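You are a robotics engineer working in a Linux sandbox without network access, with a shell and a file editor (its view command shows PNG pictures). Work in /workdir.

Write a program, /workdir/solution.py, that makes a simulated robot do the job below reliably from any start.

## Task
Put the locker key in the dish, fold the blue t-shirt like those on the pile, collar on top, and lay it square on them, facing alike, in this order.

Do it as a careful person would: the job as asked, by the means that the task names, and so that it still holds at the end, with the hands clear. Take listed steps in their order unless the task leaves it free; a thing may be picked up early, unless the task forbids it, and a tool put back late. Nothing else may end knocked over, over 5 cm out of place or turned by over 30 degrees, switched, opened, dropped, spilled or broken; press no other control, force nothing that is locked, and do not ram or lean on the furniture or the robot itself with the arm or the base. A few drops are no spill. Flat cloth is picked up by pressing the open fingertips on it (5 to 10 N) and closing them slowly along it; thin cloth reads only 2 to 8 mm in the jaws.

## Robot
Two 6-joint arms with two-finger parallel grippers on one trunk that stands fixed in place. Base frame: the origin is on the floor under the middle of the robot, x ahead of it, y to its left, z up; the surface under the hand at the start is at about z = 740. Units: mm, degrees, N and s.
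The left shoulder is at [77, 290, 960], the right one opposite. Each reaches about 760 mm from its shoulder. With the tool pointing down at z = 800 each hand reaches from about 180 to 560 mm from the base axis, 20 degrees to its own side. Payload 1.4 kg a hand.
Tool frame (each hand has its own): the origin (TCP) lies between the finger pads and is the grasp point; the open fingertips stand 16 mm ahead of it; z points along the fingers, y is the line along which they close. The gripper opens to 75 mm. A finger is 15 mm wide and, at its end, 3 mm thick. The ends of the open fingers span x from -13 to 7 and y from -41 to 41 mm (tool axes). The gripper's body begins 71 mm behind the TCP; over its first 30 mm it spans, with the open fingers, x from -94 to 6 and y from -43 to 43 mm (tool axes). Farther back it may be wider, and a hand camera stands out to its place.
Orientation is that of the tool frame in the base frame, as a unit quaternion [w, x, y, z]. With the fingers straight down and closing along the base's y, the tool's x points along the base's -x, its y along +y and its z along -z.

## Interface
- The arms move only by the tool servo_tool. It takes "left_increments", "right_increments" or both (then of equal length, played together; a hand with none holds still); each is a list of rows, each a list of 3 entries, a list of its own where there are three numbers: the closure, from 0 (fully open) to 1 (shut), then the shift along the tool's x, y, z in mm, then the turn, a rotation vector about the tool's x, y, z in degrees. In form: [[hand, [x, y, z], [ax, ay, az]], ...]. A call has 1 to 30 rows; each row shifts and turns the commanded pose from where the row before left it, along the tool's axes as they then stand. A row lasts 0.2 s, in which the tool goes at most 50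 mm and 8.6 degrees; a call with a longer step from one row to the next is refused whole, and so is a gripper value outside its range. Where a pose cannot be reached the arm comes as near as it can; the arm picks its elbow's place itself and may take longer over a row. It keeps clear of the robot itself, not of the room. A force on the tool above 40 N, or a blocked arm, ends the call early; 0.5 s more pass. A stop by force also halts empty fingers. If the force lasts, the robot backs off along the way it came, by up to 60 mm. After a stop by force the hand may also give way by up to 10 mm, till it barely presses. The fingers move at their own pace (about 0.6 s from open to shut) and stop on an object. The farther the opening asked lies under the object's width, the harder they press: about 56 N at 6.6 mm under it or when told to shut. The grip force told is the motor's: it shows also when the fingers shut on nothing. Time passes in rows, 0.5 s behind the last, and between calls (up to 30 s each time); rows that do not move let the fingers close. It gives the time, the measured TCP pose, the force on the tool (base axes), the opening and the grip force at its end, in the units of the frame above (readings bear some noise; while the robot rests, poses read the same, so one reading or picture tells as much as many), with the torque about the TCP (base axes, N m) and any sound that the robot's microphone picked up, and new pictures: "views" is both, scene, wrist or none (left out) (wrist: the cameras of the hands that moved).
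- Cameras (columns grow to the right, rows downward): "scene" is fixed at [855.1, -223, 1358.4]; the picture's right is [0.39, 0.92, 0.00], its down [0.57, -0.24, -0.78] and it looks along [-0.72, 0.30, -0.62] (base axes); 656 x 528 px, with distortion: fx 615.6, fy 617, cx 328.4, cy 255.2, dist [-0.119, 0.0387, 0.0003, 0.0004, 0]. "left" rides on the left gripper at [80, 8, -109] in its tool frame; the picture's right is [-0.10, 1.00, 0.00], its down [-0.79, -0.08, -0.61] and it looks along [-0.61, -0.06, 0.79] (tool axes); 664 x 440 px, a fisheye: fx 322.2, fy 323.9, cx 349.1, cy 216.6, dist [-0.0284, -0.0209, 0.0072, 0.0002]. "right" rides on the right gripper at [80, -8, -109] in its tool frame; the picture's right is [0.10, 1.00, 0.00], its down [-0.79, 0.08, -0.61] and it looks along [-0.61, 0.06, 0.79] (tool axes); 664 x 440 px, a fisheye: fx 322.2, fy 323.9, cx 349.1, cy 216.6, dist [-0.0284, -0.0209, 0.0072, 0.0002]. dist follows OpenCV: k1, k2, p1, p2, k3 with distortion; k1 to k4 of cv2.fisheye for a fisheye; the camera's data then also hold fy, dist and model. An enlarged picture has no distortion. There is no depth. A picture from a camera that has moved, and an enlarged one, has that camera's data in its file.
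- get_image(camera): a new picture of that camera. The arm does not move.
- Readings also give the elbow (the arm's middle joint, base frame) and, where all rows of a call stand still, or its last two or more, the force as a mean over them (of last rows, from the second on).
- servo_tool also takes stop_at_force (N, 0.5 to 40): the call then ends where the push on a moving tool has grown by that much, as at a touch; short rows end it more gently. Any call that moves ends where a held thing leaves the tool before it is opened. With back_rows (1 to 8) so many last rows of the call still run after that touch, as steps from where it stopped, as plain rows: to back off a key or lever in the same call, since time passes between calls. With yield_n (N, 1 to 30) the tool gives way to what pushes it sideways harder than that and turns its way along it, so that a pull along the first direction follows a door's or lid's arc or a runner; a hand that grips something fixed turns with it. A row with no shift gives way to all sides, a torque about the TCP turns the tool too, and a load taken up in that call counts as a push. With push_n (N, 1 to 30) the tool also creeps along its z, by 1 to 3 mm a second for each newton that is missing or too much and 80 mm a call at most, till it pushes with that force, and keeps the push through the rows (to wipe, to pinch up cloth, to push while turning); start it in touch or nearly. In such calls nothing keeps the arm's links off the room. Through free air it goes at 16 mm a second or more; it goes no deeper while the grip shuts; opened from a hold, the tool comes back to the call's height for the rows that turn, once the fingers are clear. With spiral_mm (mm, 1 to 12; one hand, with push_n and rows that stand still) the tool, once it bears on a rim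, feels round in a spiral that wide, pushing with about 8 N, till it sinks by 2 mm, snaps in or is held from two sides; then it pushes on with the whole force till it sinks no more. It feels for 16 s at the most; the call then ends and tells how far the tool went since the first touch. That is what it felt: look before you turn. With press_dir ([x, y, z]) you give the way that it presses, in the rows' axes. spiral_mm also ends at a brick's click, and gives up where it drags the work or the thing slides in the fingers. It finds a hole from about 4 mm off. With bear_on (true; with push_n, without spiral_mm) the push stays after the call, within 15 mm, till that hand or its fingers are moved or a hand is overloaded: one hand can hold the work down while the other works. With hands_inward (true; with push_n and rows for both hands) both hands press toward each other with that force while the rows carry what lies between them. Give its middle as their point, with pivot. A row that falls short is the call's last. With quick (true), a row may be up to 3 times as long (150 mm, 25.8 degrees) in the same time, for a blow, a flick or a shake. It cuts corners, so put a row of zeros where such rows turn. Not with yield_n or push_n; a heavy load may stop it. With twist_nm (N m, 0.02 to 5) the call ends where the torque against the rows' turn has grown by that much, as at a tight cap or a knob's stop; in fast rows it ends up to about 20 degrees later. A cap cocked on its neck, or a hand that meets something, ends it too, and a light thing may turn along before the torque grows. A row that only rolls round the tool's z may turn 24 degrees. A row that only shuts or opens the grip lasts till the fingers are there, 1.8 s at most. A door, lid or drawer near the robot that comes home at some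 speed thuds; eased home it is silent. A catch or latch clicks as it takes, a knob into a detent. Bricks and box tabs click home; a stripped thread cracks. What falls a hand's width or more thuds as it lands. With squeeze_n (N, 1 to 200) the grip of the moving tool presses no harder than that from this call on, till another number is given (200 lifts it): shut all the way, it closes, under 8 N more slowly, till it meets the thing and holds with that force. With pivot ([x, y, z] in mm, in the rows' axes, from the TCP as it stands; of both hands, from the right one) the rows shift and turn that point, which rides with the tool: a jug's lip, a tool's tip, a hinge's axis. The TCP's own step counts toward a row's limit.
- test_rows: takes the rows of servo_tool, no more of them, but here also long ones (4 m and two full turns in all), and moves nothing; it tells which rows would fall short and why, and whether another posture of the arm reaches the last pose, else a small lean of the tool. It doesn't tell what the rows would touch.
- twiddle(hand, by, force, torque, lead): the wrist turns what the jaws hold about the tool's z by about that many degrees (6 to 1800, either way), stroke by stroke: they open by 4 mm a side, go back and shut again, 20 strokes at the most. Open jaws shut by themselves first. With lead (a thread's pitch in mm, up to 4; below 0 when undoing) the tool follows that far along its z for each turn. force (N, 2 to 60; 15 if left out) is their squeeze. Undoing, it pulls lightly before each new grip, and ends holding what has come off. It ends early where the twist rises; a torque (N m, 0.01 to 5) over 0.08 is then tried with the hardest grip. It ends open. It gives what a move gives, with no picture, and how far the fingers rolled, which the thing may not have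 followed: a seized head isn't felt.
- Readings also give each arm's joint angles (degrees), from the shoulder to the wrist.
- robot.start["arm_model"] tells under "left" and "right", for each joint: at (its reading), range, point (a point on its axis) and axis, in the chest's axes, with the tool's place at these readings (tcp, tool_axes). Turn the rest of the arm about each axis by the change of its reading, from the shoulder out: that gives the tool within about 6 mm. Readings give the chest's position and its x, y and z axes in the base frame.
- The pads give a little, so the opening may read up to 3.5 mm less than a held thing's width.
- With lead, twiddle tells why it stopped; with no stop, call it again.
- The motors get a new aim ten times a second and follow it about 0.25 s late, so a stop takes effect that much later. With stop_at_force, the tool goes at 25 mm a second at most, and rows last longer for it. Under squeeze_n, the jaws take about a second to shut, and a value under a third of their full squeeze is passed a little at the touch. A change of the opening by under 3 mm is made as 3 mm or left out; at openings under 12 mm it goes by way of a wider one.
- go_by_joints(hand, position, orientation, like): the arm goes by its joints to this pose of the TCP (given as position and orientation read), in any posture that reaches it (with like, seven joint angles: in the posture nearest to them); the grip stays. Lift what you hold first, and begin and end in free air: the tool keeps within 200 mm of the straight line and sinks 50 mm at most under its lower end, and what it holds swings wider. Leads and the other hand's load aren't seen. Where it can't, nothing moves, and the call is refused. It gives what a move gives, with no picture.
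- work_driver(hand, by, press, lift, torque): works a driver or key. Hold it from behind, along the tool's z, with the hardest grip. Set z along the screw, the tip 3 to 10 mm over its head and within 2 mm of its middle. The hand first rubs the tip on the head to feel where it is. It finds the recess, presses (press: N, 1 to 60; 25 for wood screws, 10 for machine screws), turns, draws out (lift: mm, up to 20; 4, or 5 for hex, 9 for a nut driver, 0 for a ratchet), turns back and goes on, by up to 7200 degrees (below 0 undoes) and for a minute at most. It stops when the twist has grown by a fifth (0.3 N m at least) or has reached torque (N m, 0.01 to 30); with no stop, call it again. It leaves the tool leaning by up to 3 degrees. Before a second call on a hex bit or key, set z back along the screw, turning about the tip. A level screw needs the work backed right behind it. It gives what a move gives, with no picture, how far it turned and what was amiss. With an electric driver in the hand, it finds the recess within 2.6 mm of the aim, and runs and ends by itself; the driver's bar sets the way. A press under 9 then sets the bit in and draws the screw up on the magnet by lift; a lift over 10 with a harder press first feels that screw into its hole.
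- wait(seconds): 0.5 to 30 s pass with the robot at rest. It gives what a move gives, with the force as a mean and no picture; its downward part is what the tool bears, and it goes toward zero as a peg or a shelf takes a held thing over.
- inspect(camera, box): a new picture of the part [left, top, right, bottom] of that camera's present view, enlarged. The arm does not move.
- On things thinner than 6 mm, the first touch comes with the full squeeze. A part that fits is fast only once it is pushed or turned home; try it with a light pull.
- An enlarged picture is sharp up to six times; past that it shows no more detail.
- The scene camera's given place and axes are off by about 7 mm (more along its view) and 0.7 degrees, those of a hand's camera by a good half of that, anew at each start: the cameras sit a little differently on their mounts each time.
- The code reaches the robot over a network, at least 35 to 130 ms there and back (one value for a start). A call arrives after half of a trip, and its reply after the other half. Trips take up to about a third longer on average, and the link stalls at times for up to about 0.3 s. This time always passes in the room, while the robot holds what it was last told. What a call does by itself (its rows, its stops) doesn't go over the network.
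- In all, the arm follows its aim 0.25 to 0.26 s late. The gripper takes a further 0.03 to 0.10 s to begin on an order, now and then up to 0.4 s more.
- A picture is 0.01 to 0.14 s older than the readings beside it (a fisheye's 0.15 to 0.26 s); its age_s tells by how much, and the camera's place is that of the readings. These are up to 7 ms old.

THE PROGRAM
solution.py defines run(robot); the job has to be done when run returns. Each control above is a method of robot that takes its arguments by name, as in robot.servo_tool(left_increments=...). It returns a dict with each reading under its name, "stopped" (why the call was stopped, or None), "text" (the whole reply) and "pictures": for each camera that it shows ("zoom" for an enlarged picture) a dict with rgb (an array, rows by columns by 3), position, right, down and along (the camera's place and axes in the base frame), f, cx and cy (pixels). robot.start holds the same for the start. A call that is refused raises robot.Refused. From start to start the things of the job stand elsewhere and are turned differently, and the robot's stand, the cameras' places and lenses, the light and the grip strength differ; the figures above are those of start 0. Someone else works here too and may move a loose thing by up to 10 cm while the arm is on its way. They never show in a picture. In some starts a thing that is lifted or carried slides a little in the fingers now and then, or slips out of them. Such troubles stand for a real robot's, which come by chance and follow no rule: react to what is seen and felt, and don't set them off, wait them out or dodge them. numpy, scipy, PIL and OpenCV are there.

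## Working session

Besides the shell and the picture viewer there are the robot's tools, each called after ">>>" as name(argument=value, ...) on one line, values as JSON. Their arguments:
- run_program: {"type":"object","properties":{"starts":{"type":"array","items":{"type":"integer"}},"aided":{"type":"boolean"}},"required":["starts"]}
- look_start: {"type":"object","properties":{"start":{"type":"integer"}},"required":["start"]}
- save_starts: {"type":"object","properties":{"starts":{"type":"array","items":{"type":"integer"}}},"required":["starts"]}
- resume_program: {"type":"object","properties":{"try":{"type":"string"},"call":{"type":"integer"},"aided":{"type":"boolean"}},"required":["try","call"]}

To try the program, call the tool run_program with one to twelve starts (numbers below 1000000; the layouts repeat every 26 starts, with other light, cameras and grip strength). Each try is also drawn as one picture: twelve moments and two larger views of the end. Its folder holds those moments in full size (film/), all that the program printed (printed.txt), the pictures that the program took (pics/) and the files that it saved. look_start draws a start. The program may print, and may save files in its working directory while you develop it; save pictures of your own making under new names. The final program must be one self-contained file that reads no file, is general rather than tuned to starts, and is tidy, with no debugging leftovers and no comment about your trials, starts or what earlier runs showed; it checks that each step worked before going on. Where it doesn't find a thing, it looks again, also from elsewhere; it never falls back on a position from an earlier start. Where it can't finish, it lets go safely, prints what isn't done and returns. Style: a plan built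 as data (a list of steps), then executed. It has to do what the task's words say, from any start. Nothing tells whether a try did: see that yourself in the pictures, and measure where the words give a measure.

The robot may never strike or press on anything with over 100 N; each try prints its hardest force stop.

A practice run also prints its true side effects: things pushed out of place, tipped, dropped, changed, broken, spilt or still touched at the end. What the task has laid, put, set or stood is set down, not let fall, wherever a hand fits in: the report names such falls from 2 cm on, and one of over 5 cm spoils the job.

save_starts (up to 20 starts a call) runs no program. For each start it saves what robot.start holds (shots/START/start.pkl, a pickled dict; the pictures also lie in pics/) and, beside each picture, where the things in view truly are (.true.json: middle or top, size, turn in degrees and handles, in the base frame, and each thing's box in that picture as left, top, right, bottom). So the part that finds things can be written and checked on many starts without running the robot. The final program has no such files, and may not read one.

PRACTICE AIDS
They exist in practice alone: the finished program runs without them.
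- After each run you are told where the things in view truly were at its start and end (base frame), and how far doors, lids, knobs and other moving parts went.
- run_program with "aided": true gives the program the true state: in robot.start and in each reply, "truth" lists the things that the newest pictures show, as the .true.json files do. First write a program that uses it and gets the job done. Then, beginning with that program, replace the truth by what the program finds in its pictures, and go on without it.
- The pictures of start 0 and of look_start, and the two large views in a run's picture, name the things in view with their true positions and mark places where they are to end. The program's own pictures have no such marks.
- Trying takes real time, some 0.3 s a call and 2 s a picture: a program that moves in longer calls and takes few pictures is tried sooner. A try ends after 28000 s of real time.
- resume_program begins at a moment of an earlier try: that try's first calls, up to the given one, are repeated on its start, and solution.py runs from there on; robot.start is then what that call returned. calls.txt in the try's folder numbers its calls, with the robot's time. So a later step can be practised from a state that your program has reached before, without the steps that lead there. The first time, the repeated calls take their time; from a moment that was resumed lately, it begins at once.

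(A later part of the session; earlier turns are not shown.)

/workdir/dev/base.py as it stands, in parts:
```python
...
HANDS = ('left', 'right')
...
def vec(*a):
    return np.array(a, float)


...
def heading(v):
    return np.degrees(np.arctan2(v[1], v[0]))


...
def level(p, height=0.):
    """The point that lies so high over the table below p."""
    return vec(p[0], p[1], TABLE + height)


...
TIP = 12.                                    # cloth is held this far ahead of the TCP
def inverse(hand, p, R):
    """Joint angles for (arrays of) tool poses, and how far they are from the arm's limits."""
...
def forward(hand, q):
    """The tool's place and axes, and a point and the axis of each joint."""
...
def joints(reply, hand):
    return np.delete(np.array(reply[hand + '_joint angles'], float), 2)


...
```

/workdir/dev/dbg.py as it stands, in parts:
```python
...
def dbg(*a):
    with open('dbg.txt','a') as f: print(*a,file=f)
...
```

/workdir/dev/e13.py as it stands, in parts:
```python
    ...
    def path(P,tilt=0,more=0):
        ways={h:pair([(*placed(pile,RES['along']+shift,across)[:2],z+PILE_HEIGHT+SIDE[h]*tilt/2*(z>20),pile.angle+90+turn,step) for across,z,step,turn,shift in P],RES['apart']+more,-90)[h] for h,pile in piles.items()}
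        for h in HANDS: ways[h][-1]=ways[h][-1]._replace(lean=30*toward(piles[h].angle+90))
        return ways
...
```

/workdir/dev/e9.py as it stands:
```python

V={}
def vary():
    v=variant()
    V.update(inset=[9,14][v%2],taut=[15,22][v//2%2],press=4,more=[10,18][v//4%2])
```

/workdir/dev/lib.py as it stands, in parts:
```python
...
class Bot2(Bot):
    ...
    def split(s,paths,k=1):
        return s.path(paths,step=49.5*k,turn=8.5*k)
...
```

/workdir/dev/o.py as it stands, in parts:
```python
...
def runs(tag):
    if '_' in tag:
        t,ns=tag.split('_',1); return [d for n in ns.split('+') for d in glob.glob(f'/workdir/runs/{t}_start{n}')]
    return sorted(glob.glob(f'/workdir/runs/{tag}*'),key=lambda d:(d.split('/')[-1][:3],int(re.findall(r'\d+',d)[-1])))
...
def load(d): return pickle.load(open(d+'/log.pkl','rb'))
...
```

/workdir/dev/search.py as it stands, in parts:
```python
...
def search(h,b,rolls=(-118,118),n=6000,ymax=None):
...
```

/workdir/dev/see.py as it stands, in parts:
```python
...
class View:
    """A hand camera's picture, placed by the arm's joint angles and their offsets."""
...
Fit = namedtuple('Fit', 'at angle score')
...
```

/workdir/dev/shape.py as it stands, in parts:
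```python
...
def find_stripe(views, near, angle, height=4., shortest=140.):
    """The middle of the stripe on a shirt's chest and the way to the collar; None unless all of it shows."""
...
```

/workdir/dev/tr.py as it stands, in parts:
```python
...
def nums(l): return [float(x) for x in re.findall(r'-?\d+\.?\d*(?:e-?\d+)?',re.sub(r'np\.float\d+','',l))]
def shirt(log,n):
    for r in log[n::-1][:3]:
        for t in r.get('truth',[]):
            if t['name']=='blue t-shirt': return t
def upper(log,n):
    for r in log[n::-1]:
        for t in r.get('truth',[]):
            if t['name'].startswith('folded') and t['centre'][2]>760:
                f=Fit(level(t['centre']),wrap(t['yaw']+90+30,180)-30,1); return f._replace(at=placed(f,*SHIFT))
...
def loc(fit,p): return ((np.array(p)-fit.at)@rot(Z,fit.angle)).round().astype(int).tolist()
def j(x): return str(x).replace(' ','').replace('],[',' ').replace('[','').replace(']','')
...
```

View /workdir/runs/035_start956/film.png

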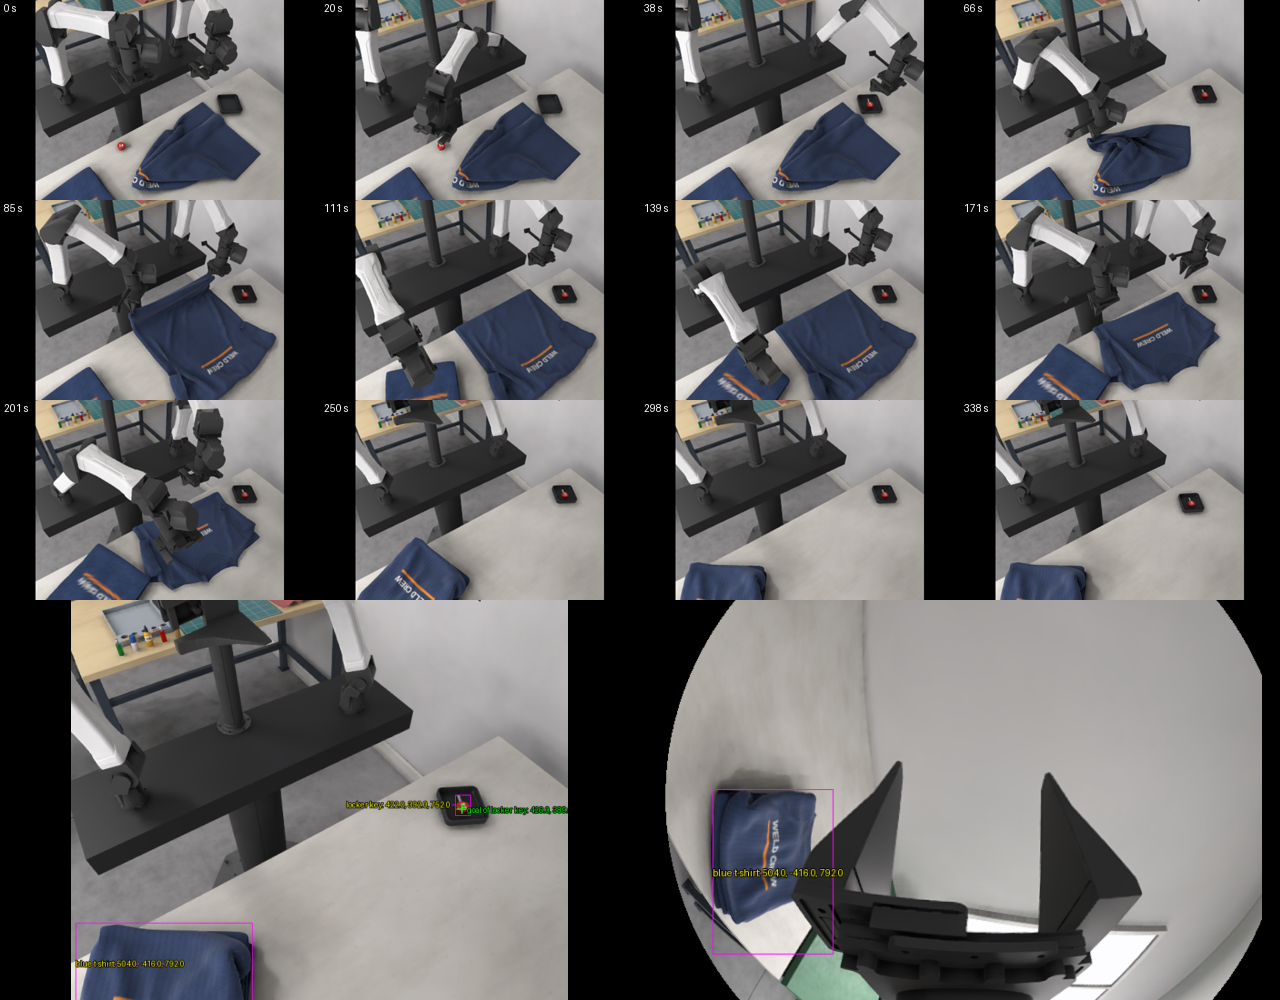

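```bash
cd /workdir && cat > dev/pu.py <<'E'
import sys; sys.path.insert(0,'/workdir/dev')
from tr import *
for tag in sys.argv[1].split(','):
  for d in runs(tag):
    cur=None; log=None
    for l in open(d+'/dbg.txt'):
        if l.startswith('push '): v=nums(l); cur=[]; 
        elif l[0]=='#' and cur is not None:
            m=re.search(r'\| r \[(.*?)\] e\[(.*?)\] F\[(.*?)\]',l); cur.append([nums(x) for x in m.groups()])
        elif l.startswith('pushed'): A=np.array(cur)[-4:]; cur=None; k=np.argmax(abs(A[:,2]).sum(1)); pend=1
        elif l.startswith('pile') and 'A' in dir() and pend:
            p=nums(l); pend=0
            if len(sys.argv)<3 or v[0]==-176: print(d.split('start')[1],j([int(x) for x in v[:4]]),'roll',int(v[5]),'|',*[j(A[k,i].astype(int).tolist()) for i in range(3)],'| miss',int(p[7]-p[3]) if len(p)>7 else '-')
    del_=globals().pop('A',None)
E
python3 dev/pu.py 027,035 r
```

```text
625 -176,-101,-20,77 roll 39 | 293,-406,768 -7,1,-6 2,2,-1 | miss -20
625 -176,-101,-20,35 roll -144 | 332,-468,831 7,-2,78 -2,4,1 | miss -22
625 -176,-50,-20,35 roll -130 | 351,-438,767 1,25,9 -5,7,14 | miss -7
680 -176,0,-20,130 roll 73 | 382,-382,771 37,10,23 0,8,13 | miss -5
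707 -176,0,-20,130 roll 73 | 405,-383,770 30,6,20 0,8,12 | miss -
734 -176,-101,-20,77 roll 37 | 416,-487,763 -8,2,-2 -5,4,2 | miss -
762 -176,-101,-20,59 roll 65 | 320,-412,768 20,0,12 -2,8,8 | miss -3
790 -176,0,-20,130 roll 75 | 396,-368,768 19,8,11 -2,6,8 | miss -3
818 -176,-101,-20,59 roll 64 | 323,-414,774 26,-2,17 -2,7,13 | miss -8
846 -176,0,-20,130 roll 76 | 389,-313,770 12,11,7 1,7,6 | miss -5
873 -176,-101,-20,45 roll 81 | 313,-365,771 11,1,9 1,4,5 | miss -14
902 -176,-101,-20,59 roll 63 | 332,-418,774 7,1,8 -1,6,8 | miss -6
929 -176,-50,-20,27 roll 103 | 352,-240,763 -1,5,-6 1,3,-2 | miss -4
956 -176,-101,-20,77 roll 41 | 292,-382,770 25,2,14 -1,9,14 | miss -
985 -176,-101,-20,77 roll 41 | 302,-405,770 21,-2,12 1,6,10 | miss -22
994 -176,-50,-20,100 roll 52 | 434,-430,769 17,2,19 -5,5,10 | miss -1
1022 -176,-101,-20,77 roll 42 | 304,-379,766 23,0,10 1,9,12 | miss -19
1084 -176,-101,-20,77 roll 30 | 343,-464,777 7,-3,11 -4,6,9 | miss -7
1092 -176,50,-20,130 roll 105 | 485,-276,774 11,21,11 1,6,4 | miss -12
1092 -176,-50,-20,20 roll 86 | 406,-360,775 9,11,5 4,6,3 | miss -9
1121 -176,-101,-20,77 roll 44 | 328,-450,769 22,-2,19 -5,9,18 | miss -
1179 -176,-101,-20,77 roll 40 | 314,-447,765 10,-2,11 -4,6,11 | miss 3
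1207 -176,-50,-20,100 roll 55 | 370,-415,773 13,2,16 -4,6,9 | miss 0
1235 -176,-101,0,100 roll 46 | 333,-436,765 27,-3,18 -5,9,17 | miss -
```

```bash
cd /workdir && cat > dev/sk.py <<'E'
import sys; sys.path.insert(0,'/workdir/dev')
from tr import *
rows=[]
for tag in sys.argv[1].split(','):
  for d in runs(tag):
    log=load(d); D={}
    for l in open(d+'/dbg.txt'):
        if l[0]=='#': n=int(l[1:].split()[0])
        if l.startswith('flat'): D['flat']=nums(l); D['nf']=n
        if l.startswith('half '): D['half']=nums(l); D['nh']=n
        if l.startswith('close'): D['close']=nums(l); D['nc']=n
        if l.startswith('reach'): D['reach']=nums(l)
    if 'reach' not in D: continue
    off=log[-1]['offsets']; views=[View(log[D['nf']],h,off[h]) for h in HANDS]
    s=[find_stripe(v,vec(600,140,0),0.,shortest=60.) for v in (views,views[:1],views[1:])]
    t0=shirt(log,D['nf']); t=shirt(log,D['nh'])
    H=np.array(t['own_corners'][:2]); C=np.array(sorted(t['corners'],key=lambda p:p[0])[:2]); C=C[np.argsort(-C[:,1])]; H=H[np.argsort(-H[:,1])]
    ca=heading(C[0]-C[1])-90; f=Fit(level(C.mean(0)),ca,1); N=loc(f,t['neck']); h=[loc(f,p) for p in H]
    U=np.array(t0['own_corners'][2:]); U=U[np.argsort(-U[:,1])]
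    print(d.split('start')[1],'stripe',*['%d,%d,%.1f'%(q.at[0],q.at[1],q.angle) if q else '-' for q in s[1:]],'used %.1f'%D['flat'][3],'neck0',j([int(x) for x in t0['neck'][:2]]),'| crease %.1f'%ca,'seen %.0f'%D['half'][5],'neck',j(N[:2]),'hem',j([p[:2] for p in h]),'back',D['reach'][0])
E
python3 dev/sk.py 023,027,035
```

```text
312 stripe 609,134,7.2 612,121,10.9 used 6.1 neck0 662,150 | crease -2.3 seen -2 neck 329,-7 hem 314,255 324,-223 back 117.0
341 stripe 590,145,3.9 - used 4.4 neck0 667,150 | crease -6.1 seen -7 neck 349,4 hem 288,248 282,-224 back 159.0
371 stripe 604,136,7.2 - used 6.1 neck0 679,150 | crease -3.1 seen -2 neck 335,-11 hem 289,234 326,-209 back 123.0
399 stripe 608,119,-1.5 613,121,-2.9 used 1.8 neck0 654,88 | crease -5.3 seen -4 neck 340,-22 hem 289,275 325,-215 back 116.0
455 stripe 590,140,7.8 - used 6.4 neck0 665,142 | crease -7.4 seen -6 neck 351,-5 hem 261,227 276,-215 back 153.0
484 stripe 624,134,6.0 - used 5.5 neck0 668,161 | crease -3.9 seen -4 neck 342,-17 hem 282,243 300,-198 back 133.0
511 stripe 610,146,3.1 - used 4.0 neck0 669,136 | crease -6.0 seen -6 neck 351,-1 hem 294,254 277,-191 back 140.0
541 stripe 595,122,6.2 597,143,7.2 used 5.6 neck0 685,173 | crease -3.9 seen -4 neck 345,-6 hem 288,228 279,-187 back 137.0
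568 stripe 601,126,2.0 615,92,-0.7 used 3.5 neck0 694,132 | crease -5.0 seen -3 neck 343,-6 hem 259,245 292,-188 back 152.0
596 stripe 620,115,-3.9 624,137,-4.0 used 0.5 neck0 689,121 | crease -5.1 seen -4 neck 339,-2 hem 296,249 317,-223 back 133.0
623 stripe 612,128,2.9 608,152,3.1 used 3.9 neck0 634,134 | crease -4.0 seen -3 neck 345,-26 hem 233,242 303,-188 back 139.0
625 stripe 600,119,1.7 605,138,0.1 used 5.3 neck0 673,130 | crease -3.8 seen -3 neck 348,-36 hem 249,278 283,-172 back 127.5
652 stripe 600,129,5.3 - used 7.1 neck0 658,142 | crease -6.7 seen -5 neck 338,-21 hem 281,259 310,-211 back 131.0
680 stripe 598,156,7.5 - used 8.3 neck0 668,171 | crease -8.4 seen -7 neck 337,-10 hem 299,232 271,-185 back 129.5
707 stripe 592,140,3.2 599,117,1.4 used 6.1 neck0 665,141 | crease -5.4 seen -3 neck 348,-15 hem 268,240 309,-217 back 127.5
734 stripe 598,149,5.5 - used 7.3 neck0 661,164 | crease -6.5 seen -7 neck 331,-13 hem 316,254 312,-215 back 120.0
762 stripe 599,153,1.1 594,88,-3.5 used 5.1 neck0 671,122 | crease -8.0 seen -6 neck 351,-15 hem 279,263 302,-191 back 132.5
790 stripe 608,143,5.1 - used 7.1 neck0 665,155 | crease -6.8 seen -5 neck 337,-27 hem 287,271 337,-207 back 115.0
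818 stripe 597,127,3.1 597,113,2.9 used 6.1 neck0 668,132 | crease -4.6 seen -4 neck 344,-47 hem 237,259 328,-206 back 128.5
846 stripe 618,136,3.7 - used 6.4 neck0 685,142 | crease -7.3 seen -5 neck 339,-5 hem 288,251 311,-215 back 129.5
873 stripe 622,160,6.3 - used 7.7 neck0 653,177 | crease -4.2 seen -4 neck 353,-20 hem 273,257 288,-214 back 143.5
902 stripe 600,132,3.8 606,82,-0.5 used 6.4 neck0 668,142 | crease -5.6 seen -5 neck 342,-24 hem 295,269 319,-205 back 124.0
929 stripe 599,151,5.8 - used 7.4 neck0 650,169 | crease -5.0 seen -5 neck 354,-19 hem 257,258 292,-202 back 132.5
956 stripe 603,128,4.1 609,144,3.7 used 3.6 neck0 651,122 | crease -5.8 seen -4 neck 339,1 hem 299,246 314,-211 back 134.0
985 stripe 613,145,8.2 611,132,6.6 used 6.9 neck0 661,156 | crease -6.9 seen -6 neck 342,-6 hem 292,262 315,-222 back 130.0
994 stripe 608,142,5.5 606,124,7.3 used 4.7 neck0 651,147 | crease -6.5 seen -6 neck 329,0 hem 311,246 297,-222 back 128.5
1022 stripe 601,165,6.2 - used 5.2 neck0 650,160 | crease -6.2 seen -7 neck 338,9 hem 314,233 288,-229 back 138.5
1084 stripe 603,155,3.1 606,163,2.3 used 2.8 neck0 662,178 | crease -5.9 seen -5 neck 341,18 hem 301,237 268,-218 back 143.5
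1092 stripe 619,133,4.5 618,130,6.5 used 3.9 neck0 650,142 | crease -5.1 seen -5 neck 339,-14 hem 277,229 310,-214 back 130.0
1121 stripe 582,131,1.2 594,81,-3.4 used 1.3 neck0 672,124 | crease -5.5 seen -4 neck 347,11 hem 296,242 289,-222 back 146.5
1151 stripe 618,149,7.5 - used 6.3 neck0 651,188 | crease -3.7 seen -4 neck 344,-6 hem 288,264 318,-216 back 131.5
1179 stripe 584,149,5.3 590,142,4.6 used 4.5 neck0 623,145 | crease -5.5 seen -3 neck 354,-5 hem 267,261 280,-218 back 146.5
1207 stripe 616,126,4.0 627,118,4.1 used 3.5 neck0 658,128 | crease -4.6 seen -5 neck 347,-14 hem 278,260 309,-216 back 126.5
1235 stripe 605,133,1.6 617,104,-0.4 used 1.6 neck0 646,121 | crease -7.5 seen -6 neck 355,0 hem 287,256 278,-208 back 147.0
```

```bash
cd /workdir && python3 dev/o.py 035_956+994+1084+1179+1207+1235 4 420 "(200,900,-300,580)" flat:l flat:r
```

```text
(no output)
```

View /workdir/view/s.png

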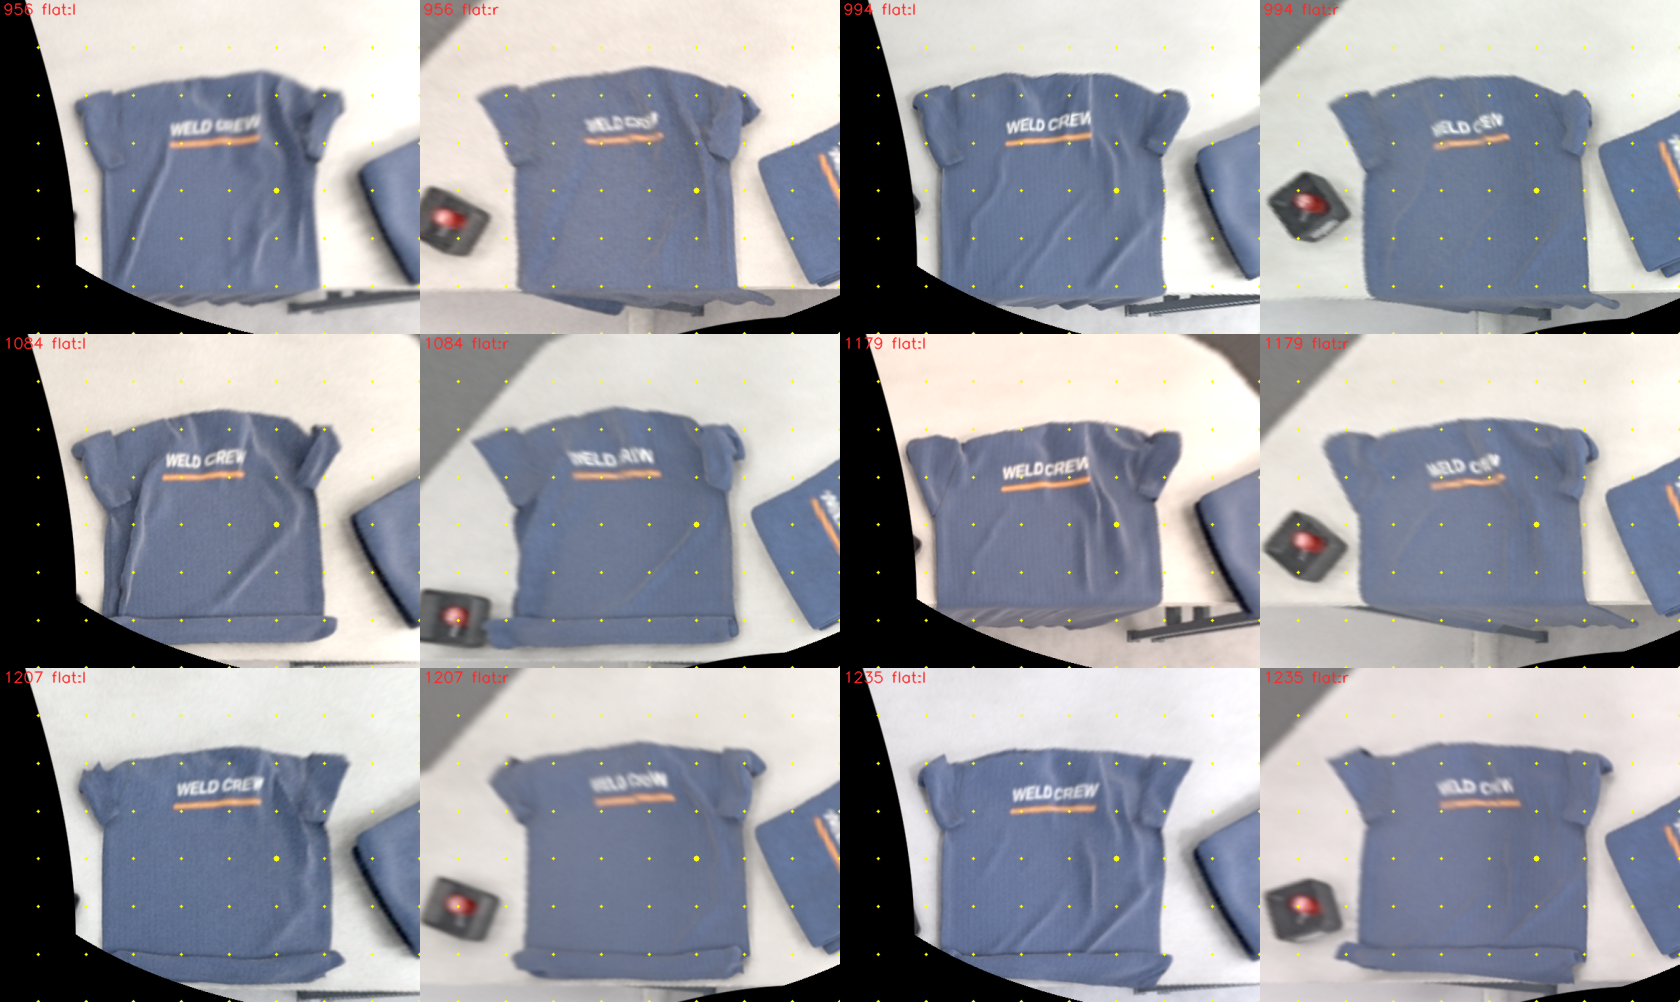

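```bash
cd /workdir && cat > dev/rg.py <<'E'
import sys; sys.path.insert(0,'/workdir/dev')
from tr import *
rows=[]
def tipr(r,h,off):
    p,R=forward(h,joints(r,h)+off[h])[:2]; return p+TIP*R[:,2]
def tipc(r,h,off):
    p,R=forward(h,inverse(h,*r['cmd'][h])[0]+off[h])[:2]; return p+TIP*R[:,2]
for tag in sys.argv[1].split(','):
  for d in runs(tag):
    log=load(d); D={}
    for l in open(d+'/dbg.txt'):
        if l[0]=='#': n=int(l[1:].split()[0])
        for k in ('half ','close','reach','gaps','laid0','mark'):
            if l.startswith(k): D[k.strip()]=nums(l); D['n'+k.strip()]=n
    if 'laid0' not in D: continue
    off=log[-1]['offsets']; f=upper(log,D['nmark']); t=shirt(log,D['nlaid0']); c=np.array([loc(f,p)[:2] for p in t['corners']])
    rear,front=c[0,0]-c[1,0],c[3,0]-c[2,0]
    t=shirt(log,D['nhalf']); C=np.array(sorted(t['corners'],key=lambda p:p[0])[:2]); C=C[np.argsort(-C[:,1])]
    cf=Fit(level(C.mean(0)),heading(C[0]-C[1])-90,1); N=loc(cf,t['neck']); g=D['ngaps']
    A,B=(tipr(log[g],h,off) for h in HANDS); ab=heading(B-A)-cf.angle
    top=log[g+2]; T=[tipr(top,h,off)-tipc(top,h,off) for h in HANDS]
    tt=[x for x in top.get('truth',[]) if x['name']=='blue t-shirt']
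    rows.append([rear,front,N[1],ab,T[0][2]-T[1][2],D['reach'][0]])
    print(d.split('start')[1],'rear %d front %d | skew %d ab %.1f A %s B %s tilt %.0f'%(rear,front,N[1],ab,j(loc(cf,A)[:2]),j(loc(cf,B)[:2]),T[0][2]-T[1][2]),j(loc(f,tt[0]['neck'])) if tt else '', 'off',j(np.r_[off['left'][3:5],off['right'][3:5]].round().astype(int).tolist()))
R=np.array(rows); print(np.corrcoef(R.T).round(2)[:2].tolist())
for k in (0,1):
    M=np.c_[R[:,2:5],np.ones(len(R))]; w=np.linalg.lstsq(M,R[:,k],rcond=None)[0]; print(w.round(2).tolist(),(R[:,k]-M@w).std().round(1),R[:,k].std().round(1))
E
python3 dev/rg.py 027,035
```

```text
625 rear -32 front -2 | skew -36 ab -3.2 A 16,-150 B 295,-166 tilt -4 173,-74,447 off 0,-1,0,0
652 rear 4 front 2 | skew -21 ab 1.3 A 17,-160 B 285,-153 tilt -9 174,-96,467 off 1,-1,-1,-2
680 rear -24 front 9 | skew -10 ab 2.2 A 8,-160 B 288,-149 tilt -9 181,-107,460 off 4,1,-1,-2
707 rear -18 front -1 | skew -15 ab 0.5 A 25,-149 B 312,-147 tilt -18 187,-79,459 off 0,-1,-1,-1
734 rear 33 front 6 | skew -13 ab -1.2 A 7,-140 B 291,-146 tilt -17 162,-85,458 off 2,-1,0,0
762 rear 13 front -5 | skew -15 ab -1.7 A 3,-139 B 284,-147 tilt -11 176,-104,476 off 2,0,0,1
790 rear -19 front -12 | skew -27 ab -3.2 A 22,-143 B 298,-159 tilt -13 168,-79,465 off 0,0,-1,0
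818 rear -5 front 4 | skew -47 ab -2.4 A 5,-168 B 283,-179 tilt -9 169,-99,475 off 3,-2,2,0
846 rear 5 front 14 | skew -5 ab 2.0 A 4,-165 B 278,-155 tilt -16 168,-109,463 off 4,0,3,1
873 rear 41 front 26 | skew -20 ab 3.3 A 12,-165 B 281,-149 tilt -9 167,-108,473 off 0,1,3,1
902 rear -18 front 2 | skew -24 ab -2.4 A 9,-150 B 293,-162 tilt -13 162,-107,448 off 3,1,3,1
929 rear -20 front 8 | skew -19 ab -2.8 A 17,-141 B 295,-154 tilt -5 190,-98,462 off 0,0,1,1
956 rear 30 front 7 | skew 1 ab 6.4 A 28,-164 B 307,-132 tilt -13 173,-98,468 off -2,-1,-3,-1
985 rear 7 front 22 | skew -6 ab 0.8 A 9,-138 B 294,-134 tilt 3 183,-90,458 off 2,2,0,-2
994 rear 22 front 23 | skew 0 ab 3.7 A -1,-149 B 292,-130 tilt 5 185,-84,442 off 2,0,0,0
1022 rear 16 front 22 | skew 9 ab 6.1 A 4,-143 B 285,-113 tilt -9 184,-95,475 off 1,0,-1,0
1084 rear 33 front 35 | skew 18 ab 7.1 A 4,-156 B 269,-122 tilt -11 186,-105,455 off 3,1,4,1
1092 rear -1 front 14 | skew -14 ab 1.1 A 3,-152 B 290,-146 tilt -15 166,-99,449 off 0,-1,2,-1
1121 rear 29 front 13 | skew 11 ab 5.6 A 21,-155 B 273,-130 tilt -4 184,-110,458 off 1,0,-1,-2
1151 rear 2 front 8 | skew -6 ab 6.2 A 9,-165 B 307,-132 tilt -8 167,-98,442 off 1,-1,4,1
1179 rear -17 front -7 | skew -5 ab -2.6 A -7,-125 B 279,-138 tilt -11 172,-87,454 off -3,1,-2,-1
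1207 rear -29 front 3 | skew -14 ab 0.3 A 6,-145 B 296,-144 tilt -23 171,-89,445 off 1,-1,3,-1
1235 rear -6 front 13 | skew 0 ab 1.8 A 12,-147 B 274,-139 tilt -10 183,-106,461 off 1,0,-2,-1
[[1.0, 0.62, 0.52, 0.64, 0.21, 0.37], [0.62, 1.0, 0.58, 0.7, 0.37, 0.45]]
[0.07, 3.79, 0.4, 2.0] 16.4 21.6
[0.07, 1.99, 0.49, 12.05] 7.3 11.2
```

```bash
cd /workdir; ls dev; wc -l dev/base.py dev/see.py dev/cal.py dev/shape.py dev/push.py dev/job.py dev/dbg.py dev/e9.py; cat dev/mk.sh; cat dev/base.py
```

```text
ba.py
ba2.py
base.py
c.py
c2.py
c3.py
c4.py
cal.pkl
cal.py
chain.py
dbg.py
e1.py
e10.py
e11.py
e12.py
e13.py
e14.py
e15.py
e2.py
e3.py
e4.py
e5.py
e6.py
e7.py
e8.py
e9.py
exp.py
fake.py
job.py
job_019.py
job_021.py
job_strip.py
kin.py
lag.py
lean.py
lib.py
m.py
mk.py
mk.sh
mkres.py
mkres2.py
mont.py
mos.py
o.py
old022
old023
old027
ortho0.py
p.py
p2.py
pu.py
push.py
push_019.py
push_021.py
q.py
res.py
rg.py
s.py
search.py
see.py
sh.py
shape.py
show.py
sk.py
sz.py
t.py
t2.py
t3.py
t4.py
t5.py
t6.py
tr.py
true_off.pkl
u.py
v.py
x.py
x15.sh
  342 dev/base.py
  163 dev/see.py
   63 dev/cal.py
   79 dev/shape.py
   95 dev/push.py
  517 dev/job.py
   21 dev/dbg.py
    5 dev/e9.py
 1285 total
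#!/bin/bash
cd /workdir; cat dev/base.py dev/see.py dev/cal.py dev/shape.py dev/push.py dev/dbg.py "$@" > solution.py; python3 -m py_compile solution.py; date
import contextlib
import functools
import itertools
import re
from collections import namedtuple

import cv2
import numpy as np
from scipy.spatial.transform import Rotation as Rot

HANDS = ('left', 'right')
SIDE = {'left': 1, 'right': -1}
TABLE = 740.
X, Y, Z = np.eye(3)
DOWN = np.diag([-1., 1, -1])


# ---------------------------------------------------------------- geometry
def vec(*a):
    return np.array(a, float)


def norm(v):
    return np.linalg.norm(v)


def unit(v):
    return np.asarray(v, float) / (norm(v) + 1e-12)


def toward(deg):
    return vec(np.cos(np.radians(deg)), np.sin(np.radians(deg)), 0)


def heading(v):
    return np.degrees(np.arctan2(v[1], v[0]))


def wrap(deg, period=360.):
    return (deg + period / 2) % period - period / 2


def level(p, height=0.):
    """The point that lies so high over the table below p."""
    return vec(p[0], p[1], TABLE + height)


def rot(axis, deg):
    return Rot.from_rotvec(unit(axis) * np.radians(deg)).as_matrix()


def turn_between(R0, R1):
    return np.degrees(Rot.from_matrix(R0.T @ R1).as_rotvec())


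def slerp(R0, R1, t):
    return R0 @ Rot.from_rotvec(np.radians(turn_between(R0, R1)) * t).as_matrix()


# ---------------------------------------------------------------- the arms' kinematics
LOW, HIGH = vec(-148, -88, 2, -85, 5, -116), vec(173, 118, 175, 85, 175, 116)
STIFFNESS = vec(78, 78, 78, 35, 13, 13)      # N m per radian
FRICTION = vec(.3, .45, .45, .8, .35, .3)    # degrees that a joint trails its command, at least
TIP = 12.                                    # cloth is held this far ahead of the TCP


def inverse(hand, p, R):
    """Joint angles for (arrays of) tool poses, and how far they are from the arm's limits."""
    def dot(a, b):
        return (a * b).sum(-1)
    s, x, z = SIDE[hand], R[..., 0], R[..., 2]
    w = p - 166.3 * z - 44 * x - vec(60, 300 * s, 960)
    az = np.arctan2(w[..., 1], w[..., 0])
    e = np.stack([np.cos(az), np.sin(az), 0 * az], -1)
    n = np.cross(Z, e)
    u = z - dot(z, n)[..., None] * n
    u = u / (np.linalg.norm(u, axis=-1, keepdims=True) + 1e-9)
    w = w - 74 * u
    r, up, upper, fore = dot(w, e) - 20, w[..., 2], 264., 252.24
    d = np.clip(np.hypot(r, up), 30, upper + fore - 1e-6)
    a = np.arctan2(up, r) + np.arccos((upper ** 2 + d * d - fore ** 2) / (2 * upper * d))
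    b = np.degrees(a - np.arccos(np.clip((d * d - upper ** 2 - fore ** 2) / (2 * upper * fore), -1, 1))) - 13.76
    x0 = np.cross(n, u)
    q = np.stack([-s * np.degrees(az), 90 - np.degrees(a), np.degrees(a) - b,
                  wrap(b - np.degrees(np.arctan2(u[..., 2], dot(u, e)))),
                  90 + s * np.degrees(np.arcsin(np.clip(dot(z, n), -1, 1))),
                  -s * np.degrees(np.arctan2(dot(x, np.cross(z, x0)), dot(x, x0)))], -1)
    return q, np.minimum(np.minimum(q - LOW, HIGH - q).min(-1), (upper + fore - np.hypot(r, up)) / 2)


def forward(hand, q):
    """The tool's place and axes, and a point and the axis of each joint."""
    s = SIDE[hand]
    points = [(60, 920), (80, 960), (80, 1224), (325, 1284), (325, 1210), (325, 1174)]
    R, t, axes = np.eye(3), np.zeros(3), []
    for (x, z), axis, deg in zip(points, (-s * Z, Y, Y, Y, s * X, s * Z), q - vec(0, 0, 90, 90, 90, 0)):
        p, step = vec(x, 300 * s, z), rot(axis, deg)
        axes.append((R @ p + t, R @ axis))
        R, t = R @ step, t + R @ (p - step @ p)
    return R @ vec(281, 300 * s, 1043.7) + t, R @ DOWN, axes


def jacobian(hand, q, at):
    return np.array([np.r_[np.cross(axis, at - p) / 1000, axis] for p, axis in forward(hand, q)[2]]).T


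def bearing(hand, p):
    """The heading of a point as seen from the arm's base."""
    return heading(p - vec(60, 300 * SIDE[hand], 0))


def tool_pose(tip, roll, lean):
    """The hand is turned by roll about the vertical; then its fingers lean the way of, and by, lean."""
    R = Rot.from_rotvec(np.radians(np.cross(lean, Z))).as_matrix() @ rot(Z, roll) @ DOWN
    return tip - TIP * R[..., 2], R


def reaching(hand, tip, roll, lean, way=None, spare=5.):
    """The lean nearest to the wanted one, along the given heading, at which the arm gets there."""
    more = np.arange(-40, 136, 2.)
    leans = lean + more[:, None] * toward(bearing(hand, tip) if way is None else way)
    room = inverse(hand, *tool_pose(tip, roll, leans))[1]
    good = room >= min(spare, room.max() - .3)
    return leans[good][np.argmin(abs(more[good]))]


def can_reach(hand, tip, roll, lean, spare=1.):
    return inverse(hand, *tool_pose(tip, roll, lean))[1] >= spare


def pressing(hand, p, R, force):
    """The command that makes the soft arm, held at this pose, exert that force with its fingertips."""
    q = inverse(hand, p, R)[0]
    return forward(hand, q + np.degrees(force @ jacobian(hand, q, p + 16 * R[:, 2])[:3] / STIFFNESS))[:2]


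# ---------------------------------------------------------------- moving
Way = namedtuple('Way', 'tip roll grip lean step', defaults=(None, None, np.zeros(3), 47.))


class Trouble(Exception):
    """A step did not come out as it should."""


def joints(reply, hand):
    return np.delete(np.array(reply[hand + '_joint angles'], float), 2)


def increments(start, goals):
    """The rows that lead from a pose through a list of (place, axes, closure)."""
    return [[float(np.clip(grip, 0, 1)), (R0.T @ (p - p0)).tolist(), turn_between(R0, R).tolist()]
            for (p0, R0, *_), (p, R, grip) in zip([start] + goals, goals)]


class Arms:
    """Moves the fingertips through way points; keeps the commanded poses and the last readings."""

    def __init__(self, robot):
        self.robot, self.now = robot, robot.start
        self.offsets = {h: np.zeros(6) for h in HANDS}
        self.command = {h: self.pose(h) for h in HANDS}
        self.way = {h: Way(p + TIP * R[:, 2], 0., 0.) for h, (p, R) in self.command.items()}
        self.trailing = {h: joints(self.now, h) for h in HANDS}     # where friction alone would leave the joints
        self.adrift = set()
        self.log = [robot.start]  # DEV

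    def pose(self, hand):
        return np.array(self.now[hand + '_position']), \
            Rot.from_quat(np.roll(self.now[hand + '_orientation'], -1)).as_matrix()

    def tip(self, hand):
        p, R = forward(hand, joints(self.now, hand) + self.offsets[hand])[:2]
        return p + TIP * R[:, 2]

    def gap(self, hand):
        return self.now[hand + '_finger_gap']

    def aim(self, hand, p, R):
        """The command that brings the hand truly to this pose."""
        return forward(hand, inverse(hand, p, R)[0] - self.offsets[hand])[:2]

    def clear(self, **ways):
        """Whether the arms can go through these way points and press at the last, without meeting the robot."""
        call = {}
        for h, points in ways.items():
            poses = [tool_pose(w.tip, w.roll, reaching(h, w.tip, w.roll, w.lean)) for w in points]
            if min(inverse(h, *pose)[1] for pose in poses) < 1:
                return False
            poses = [self.aim(h, *pose) for pose in poses + [pressing(h, *poses[-1], -7 * Z)]]
            call[h + '_increments'] = increments(self.command[h], [(*pose, 0.) for pose in poses])
        text = self.robot.test_rows(**call)['text']
        if 'fall short' in text: dbg('test', text[:150])  # DEV
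        return 'would fall short' not in text

    def cut_up(self, goals):
        """Adds goals wherever the step from one to the next is too long for a row."""
        rows, last = [], self.command
        for goal in goals:
            n = 1 + int(max(max(norm(p - last[h][0]) / 49.5, norm(turn_between(last[h][1], R)) / 8.5)
                            for h, (p, R, _) in goal.items()))
            rows += [{h: (last[h][0] + (p - last[h][0]) * k / n, slerp(last[h][1], R, k / n), grip)
                      for h, (p, R, grip) in goal.items()} for k in range(1, n + 1)]
            last = goal
        return rows

    def play(self, paths, views='none', jolts=0):
        """Plays lists of (place, axes, closure), one entry a row, and goes on after so many stops by force."""
        goals = [{h: (*self.aim(h, p, R), grip) for h, (p, R, grip) in zip(paths, row)} for row in zip(*paths.values())]
        shortfalls = 0
        while goals:
            goals = self.cut_up(goals)
            call = {h + '_increments': increments(self.command[h], [g[h] for g in goals[:30]]) for h in paths}
            if min(inverse(h, *g[h][:2])[1] for h in paths for g in goals) < 0: dbg('UNREACH', [g[0] for g in goals[-1].values()])  # DEV
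            self.now = self.robot.servo_tool(**call, views=views if len(goals) <= 30 else 'none')
            early = re.search(r'(?:out of reach.*?|stopped in )row (\d+)', self.now['text'])
            count, stopped = int(early[1]) if early else 30, self.now['stopped']
            done, goals = goals[:count], goals[count:]
            for h in paths:
                self.command[h] = done[-1][h][:2]
                for goal in done:
                    q = inverse(h, *goal[h][:2])[0]
                    self.trailing[h] = np.clip(self.trailing[h], q - FRICTION, q + FRICTION)
            note(self)  # DEV
            if early or stopped:
                self.adrift.update(paths)
                shortfalls += 1
            if stopped or shortfalls > 3:
                for h in paths:
                    self.take_up(h)
                if 'force' not in str(stopped) or shortfalls > jolts:
                    raise Trouble('the arm stopped: %s' % (stopped or 'out of reach'))
                goals = done[-1:] + goals

    def take_up(self, hand):
        """Goes on from where the hand is read to be."""
        self.command[hand], self.trailing[hand] = self.pose(hand), joints(self.now, hand)
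        p, R = forward(hand, inverse(hand, *self.command[hand])[0] + self.offsets[hand])[:2]
        lean = np.degrees(np.arccos(np.clip(-R[2, 2], -1, 1))) * unit(R[:, 2] * vec(1, 1, 0))
        ahead = bearing(hand, p)
        roll = ahead + wrap(heading((tool_pose(p, 0, lean)[1].T @ R)[:, 0] * vec(1, -1, 0)) - ahead)
        self.way[hand] = Way(p + TIP * R[:, 2], roll, 1. if self.gap(hand) < 9 else 1 - self.gap(hand) / 75, lean)

    def resync(self):
        """After a stop the commanded pose is known only roughly; a move by the joints makes it exact again."""
        for h in sorted(self.adrift):
            p, R = self.command[h]
            dbg('resync', h, self.pose(h)[0] - p)  # DEV
            try:
                self.now = self.robot.go_by_joints(hand=h, position=p.tolist(), like=self.now[h + '_joint angles'],
                                                   orientation=np.roll(Rot.from_matrix(R).as_quat(), 1).tolist())
            except self.robot.Refused as e:
                dbg('refused', e)  # DEV
                continue
            note(self)  # DEV
            self.adrift.discard(h)

    def move(self, left=None, right=None, rest=0, settle=False, **options):
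        """Both hands go through their way points in step; then they stand for some rows."""
        ways = {h: w if isinstance(w, list) else [w] for h, w in (('left', left), ('right', right)) if w}
        paths, here = {h: [] for h in ways}, {h: self.way[h] for h in ways}
        for i in range(max(map(len, ways.values()))):
            goal, n = {}, 1
            for h in ways:
                w, a = ways[h][min(i, len(ways[h]) - 1)], here[h]
                roll = a.roll if w.roll is None else w.roll
                goal[h] = b = Way(w.tip, roll, a.grip if w.grip is None else w.grip,
                                  reaching(h, w.tip, roll, w.lean))
                swing = norm(turn_between(tool_pose(a.tip, a.roll, a.lean)[1], tool_pose(b.tip, b.roll, b.lean)[1]))
                n = max(n, int(np.ceil(max(norm(b.tip - a.tip) / w.step, swing / 7.8))))
            for h in ways:
                for t in np.arange(1, n + 1) / n:
                    tip, roll, grip, lean = (a + (b - a) * t for a, b in zip(here[h][:4], goal[h][:4]))
                    if not can_reach(h, tip, roll, lean, 3):
                        lean = reaching(h, tip, roll, lean, spare=3.5)
                    paths[h].append((*tool_pose(tip, roll, lean), grip))
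            here = goal
        if settle:      # the joints come home from one side, so that their play is always taken up alike
            for h, path in paths.items():
                before = forward(h, inverse(h, *path[-1][:2])[0] - vec(.6, 0, 0, 3, 3, 5))[:2]
                path += [(*before, path[-1][2])] * 2 + path[-1:]
        self.play({h: p + p[-1:] * rest for h, p in paths.items()}, **options)
        self.way.update(here)

    def squeeze(self, hand, grip):
        """Opens or shuts the fingers where the hand stands."""
        self.now = self.robot.servo_tool(**{hand + '_increments': [[grip, [0, 0, 0], [0, 0, 0]]] * 2})
        self.way[hand] = self.way[hand]._replace(grip=grip)
        note(self)  # DEV
        if self.now['stopped']:
            self.adrift.add(hand)
            self.take_up(hand)

    def creep(self, hand, *ways):
        """Goes to close way points, one a call, and makes up for what the joints are seen to lag."""
        for w in ways:
            w = w._replace(lean=reaching(hand, w.tip, w.roll, w.lean))
            goal, read = inverse(hand, *tool_pose(w.tip, w.roll, w.lean))[0], joints(self.now, hand)
            lead = self.trailing[hand] - read + FRICTION * np.clip((goal - self.offsets[hand] - read) / .2, -1, 1)
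            (p0, R0), (p, R) = self.command[hand], forward(hand, goal + np.clip(lead, -3, 3))[:2]
            p0, R0 = forward(hand, inverse(hand, p0, R0)[0] + self.offsets[hand])[:2]
            self.play({hand: [(p0 + (p - p0) * t, slerp(R0, R, t), w.grip) for t in (.5, 1, 1)]})
            self.way[hand] = w
            dbg('creep', self.tip(hand) - w.tip, lead)  # DEV

    def shove(self, hand, ways, forces):
        """Takes one hand through close way points, exerting the given force at each."""
        poses = [tool_pose(w.tip, w.roll, reaching(hand, w.tip, w.roll, w.lean)) for w in ways]
        self.play({hand: [(*pressing(hand, *pose, f), ways[0].grip) for pose, f in zip(poses, forces)]})
        self.way[hand] = ways[-1]._replace(lean=reaching(hand, *ways[-1][:2], ways[-1].lean))

    def pinch(self, left=None, right=None, force=6., **options):
        """Presses the open fingertips on the cloth at these way points and shuts them slowly."""
        ways, paths = {h: w for h, w in (('left', left), ('right', right)) if w}, {}
        for h, w in ways.items():
            a = self.way[h]
            (p0, R0), grip = tool_pose(a.tip, a.roll, a.lean), a.grip
            p, R = tool_pose(w.tip + 4 * Z, w.roll, w.lean)
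            q, S = pressing(h, p, R, -force * Z)
            paths[h] = [(p0 + (p + 12 * Z - p0) * t, slerp(R0, R, t), grip) for t in (1 / 3, 2 / 3, 1)] \
                + [(p + (q - p) * t, slerp(R, S, t), grip) for t in (0, .5, 1)] \
                + [(q + 1.2 * Z * (k % 2 == 0), S, min(1, grip + (1 - grip) * k / 5)) for k in range(7)]
        self.play(paths, **options)
        self.way.update({h: w._replace(grip=1.) for h, w in ways.items()})


def upright(hand, spot, roll, grip=None):
    """A way point at which both fingertips stand level, with as little lean as the reach allows."""
    side = roll if abs(wrap(bearing(hand, spot) - roll)) < 90 else roll + 180
    return Way(spot, roll, grip, reaching(hand, spot, roll, np.zeros(3), side))


def sighting(hand, target, roll, distance=330.):
    """A way point from which the camera sees the target clear of the fingers."""
    lean = np.zeros(3)
    for _ in range(8):
        tip = target - tool_pose(target, roll, lean)[1] @ (vec(80, 0, -109 - TIP) + distance * vec(-.21, 0, .98))
        lean = (lean + reaching(hand, tip, roll, np.zeros(3), spare=7.)) / 2
    return Way(tip, roll, 0., lean)


def raised(way, height, **changes):
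    return way._replace(tip=way.tip + height * Z, **changes)
```

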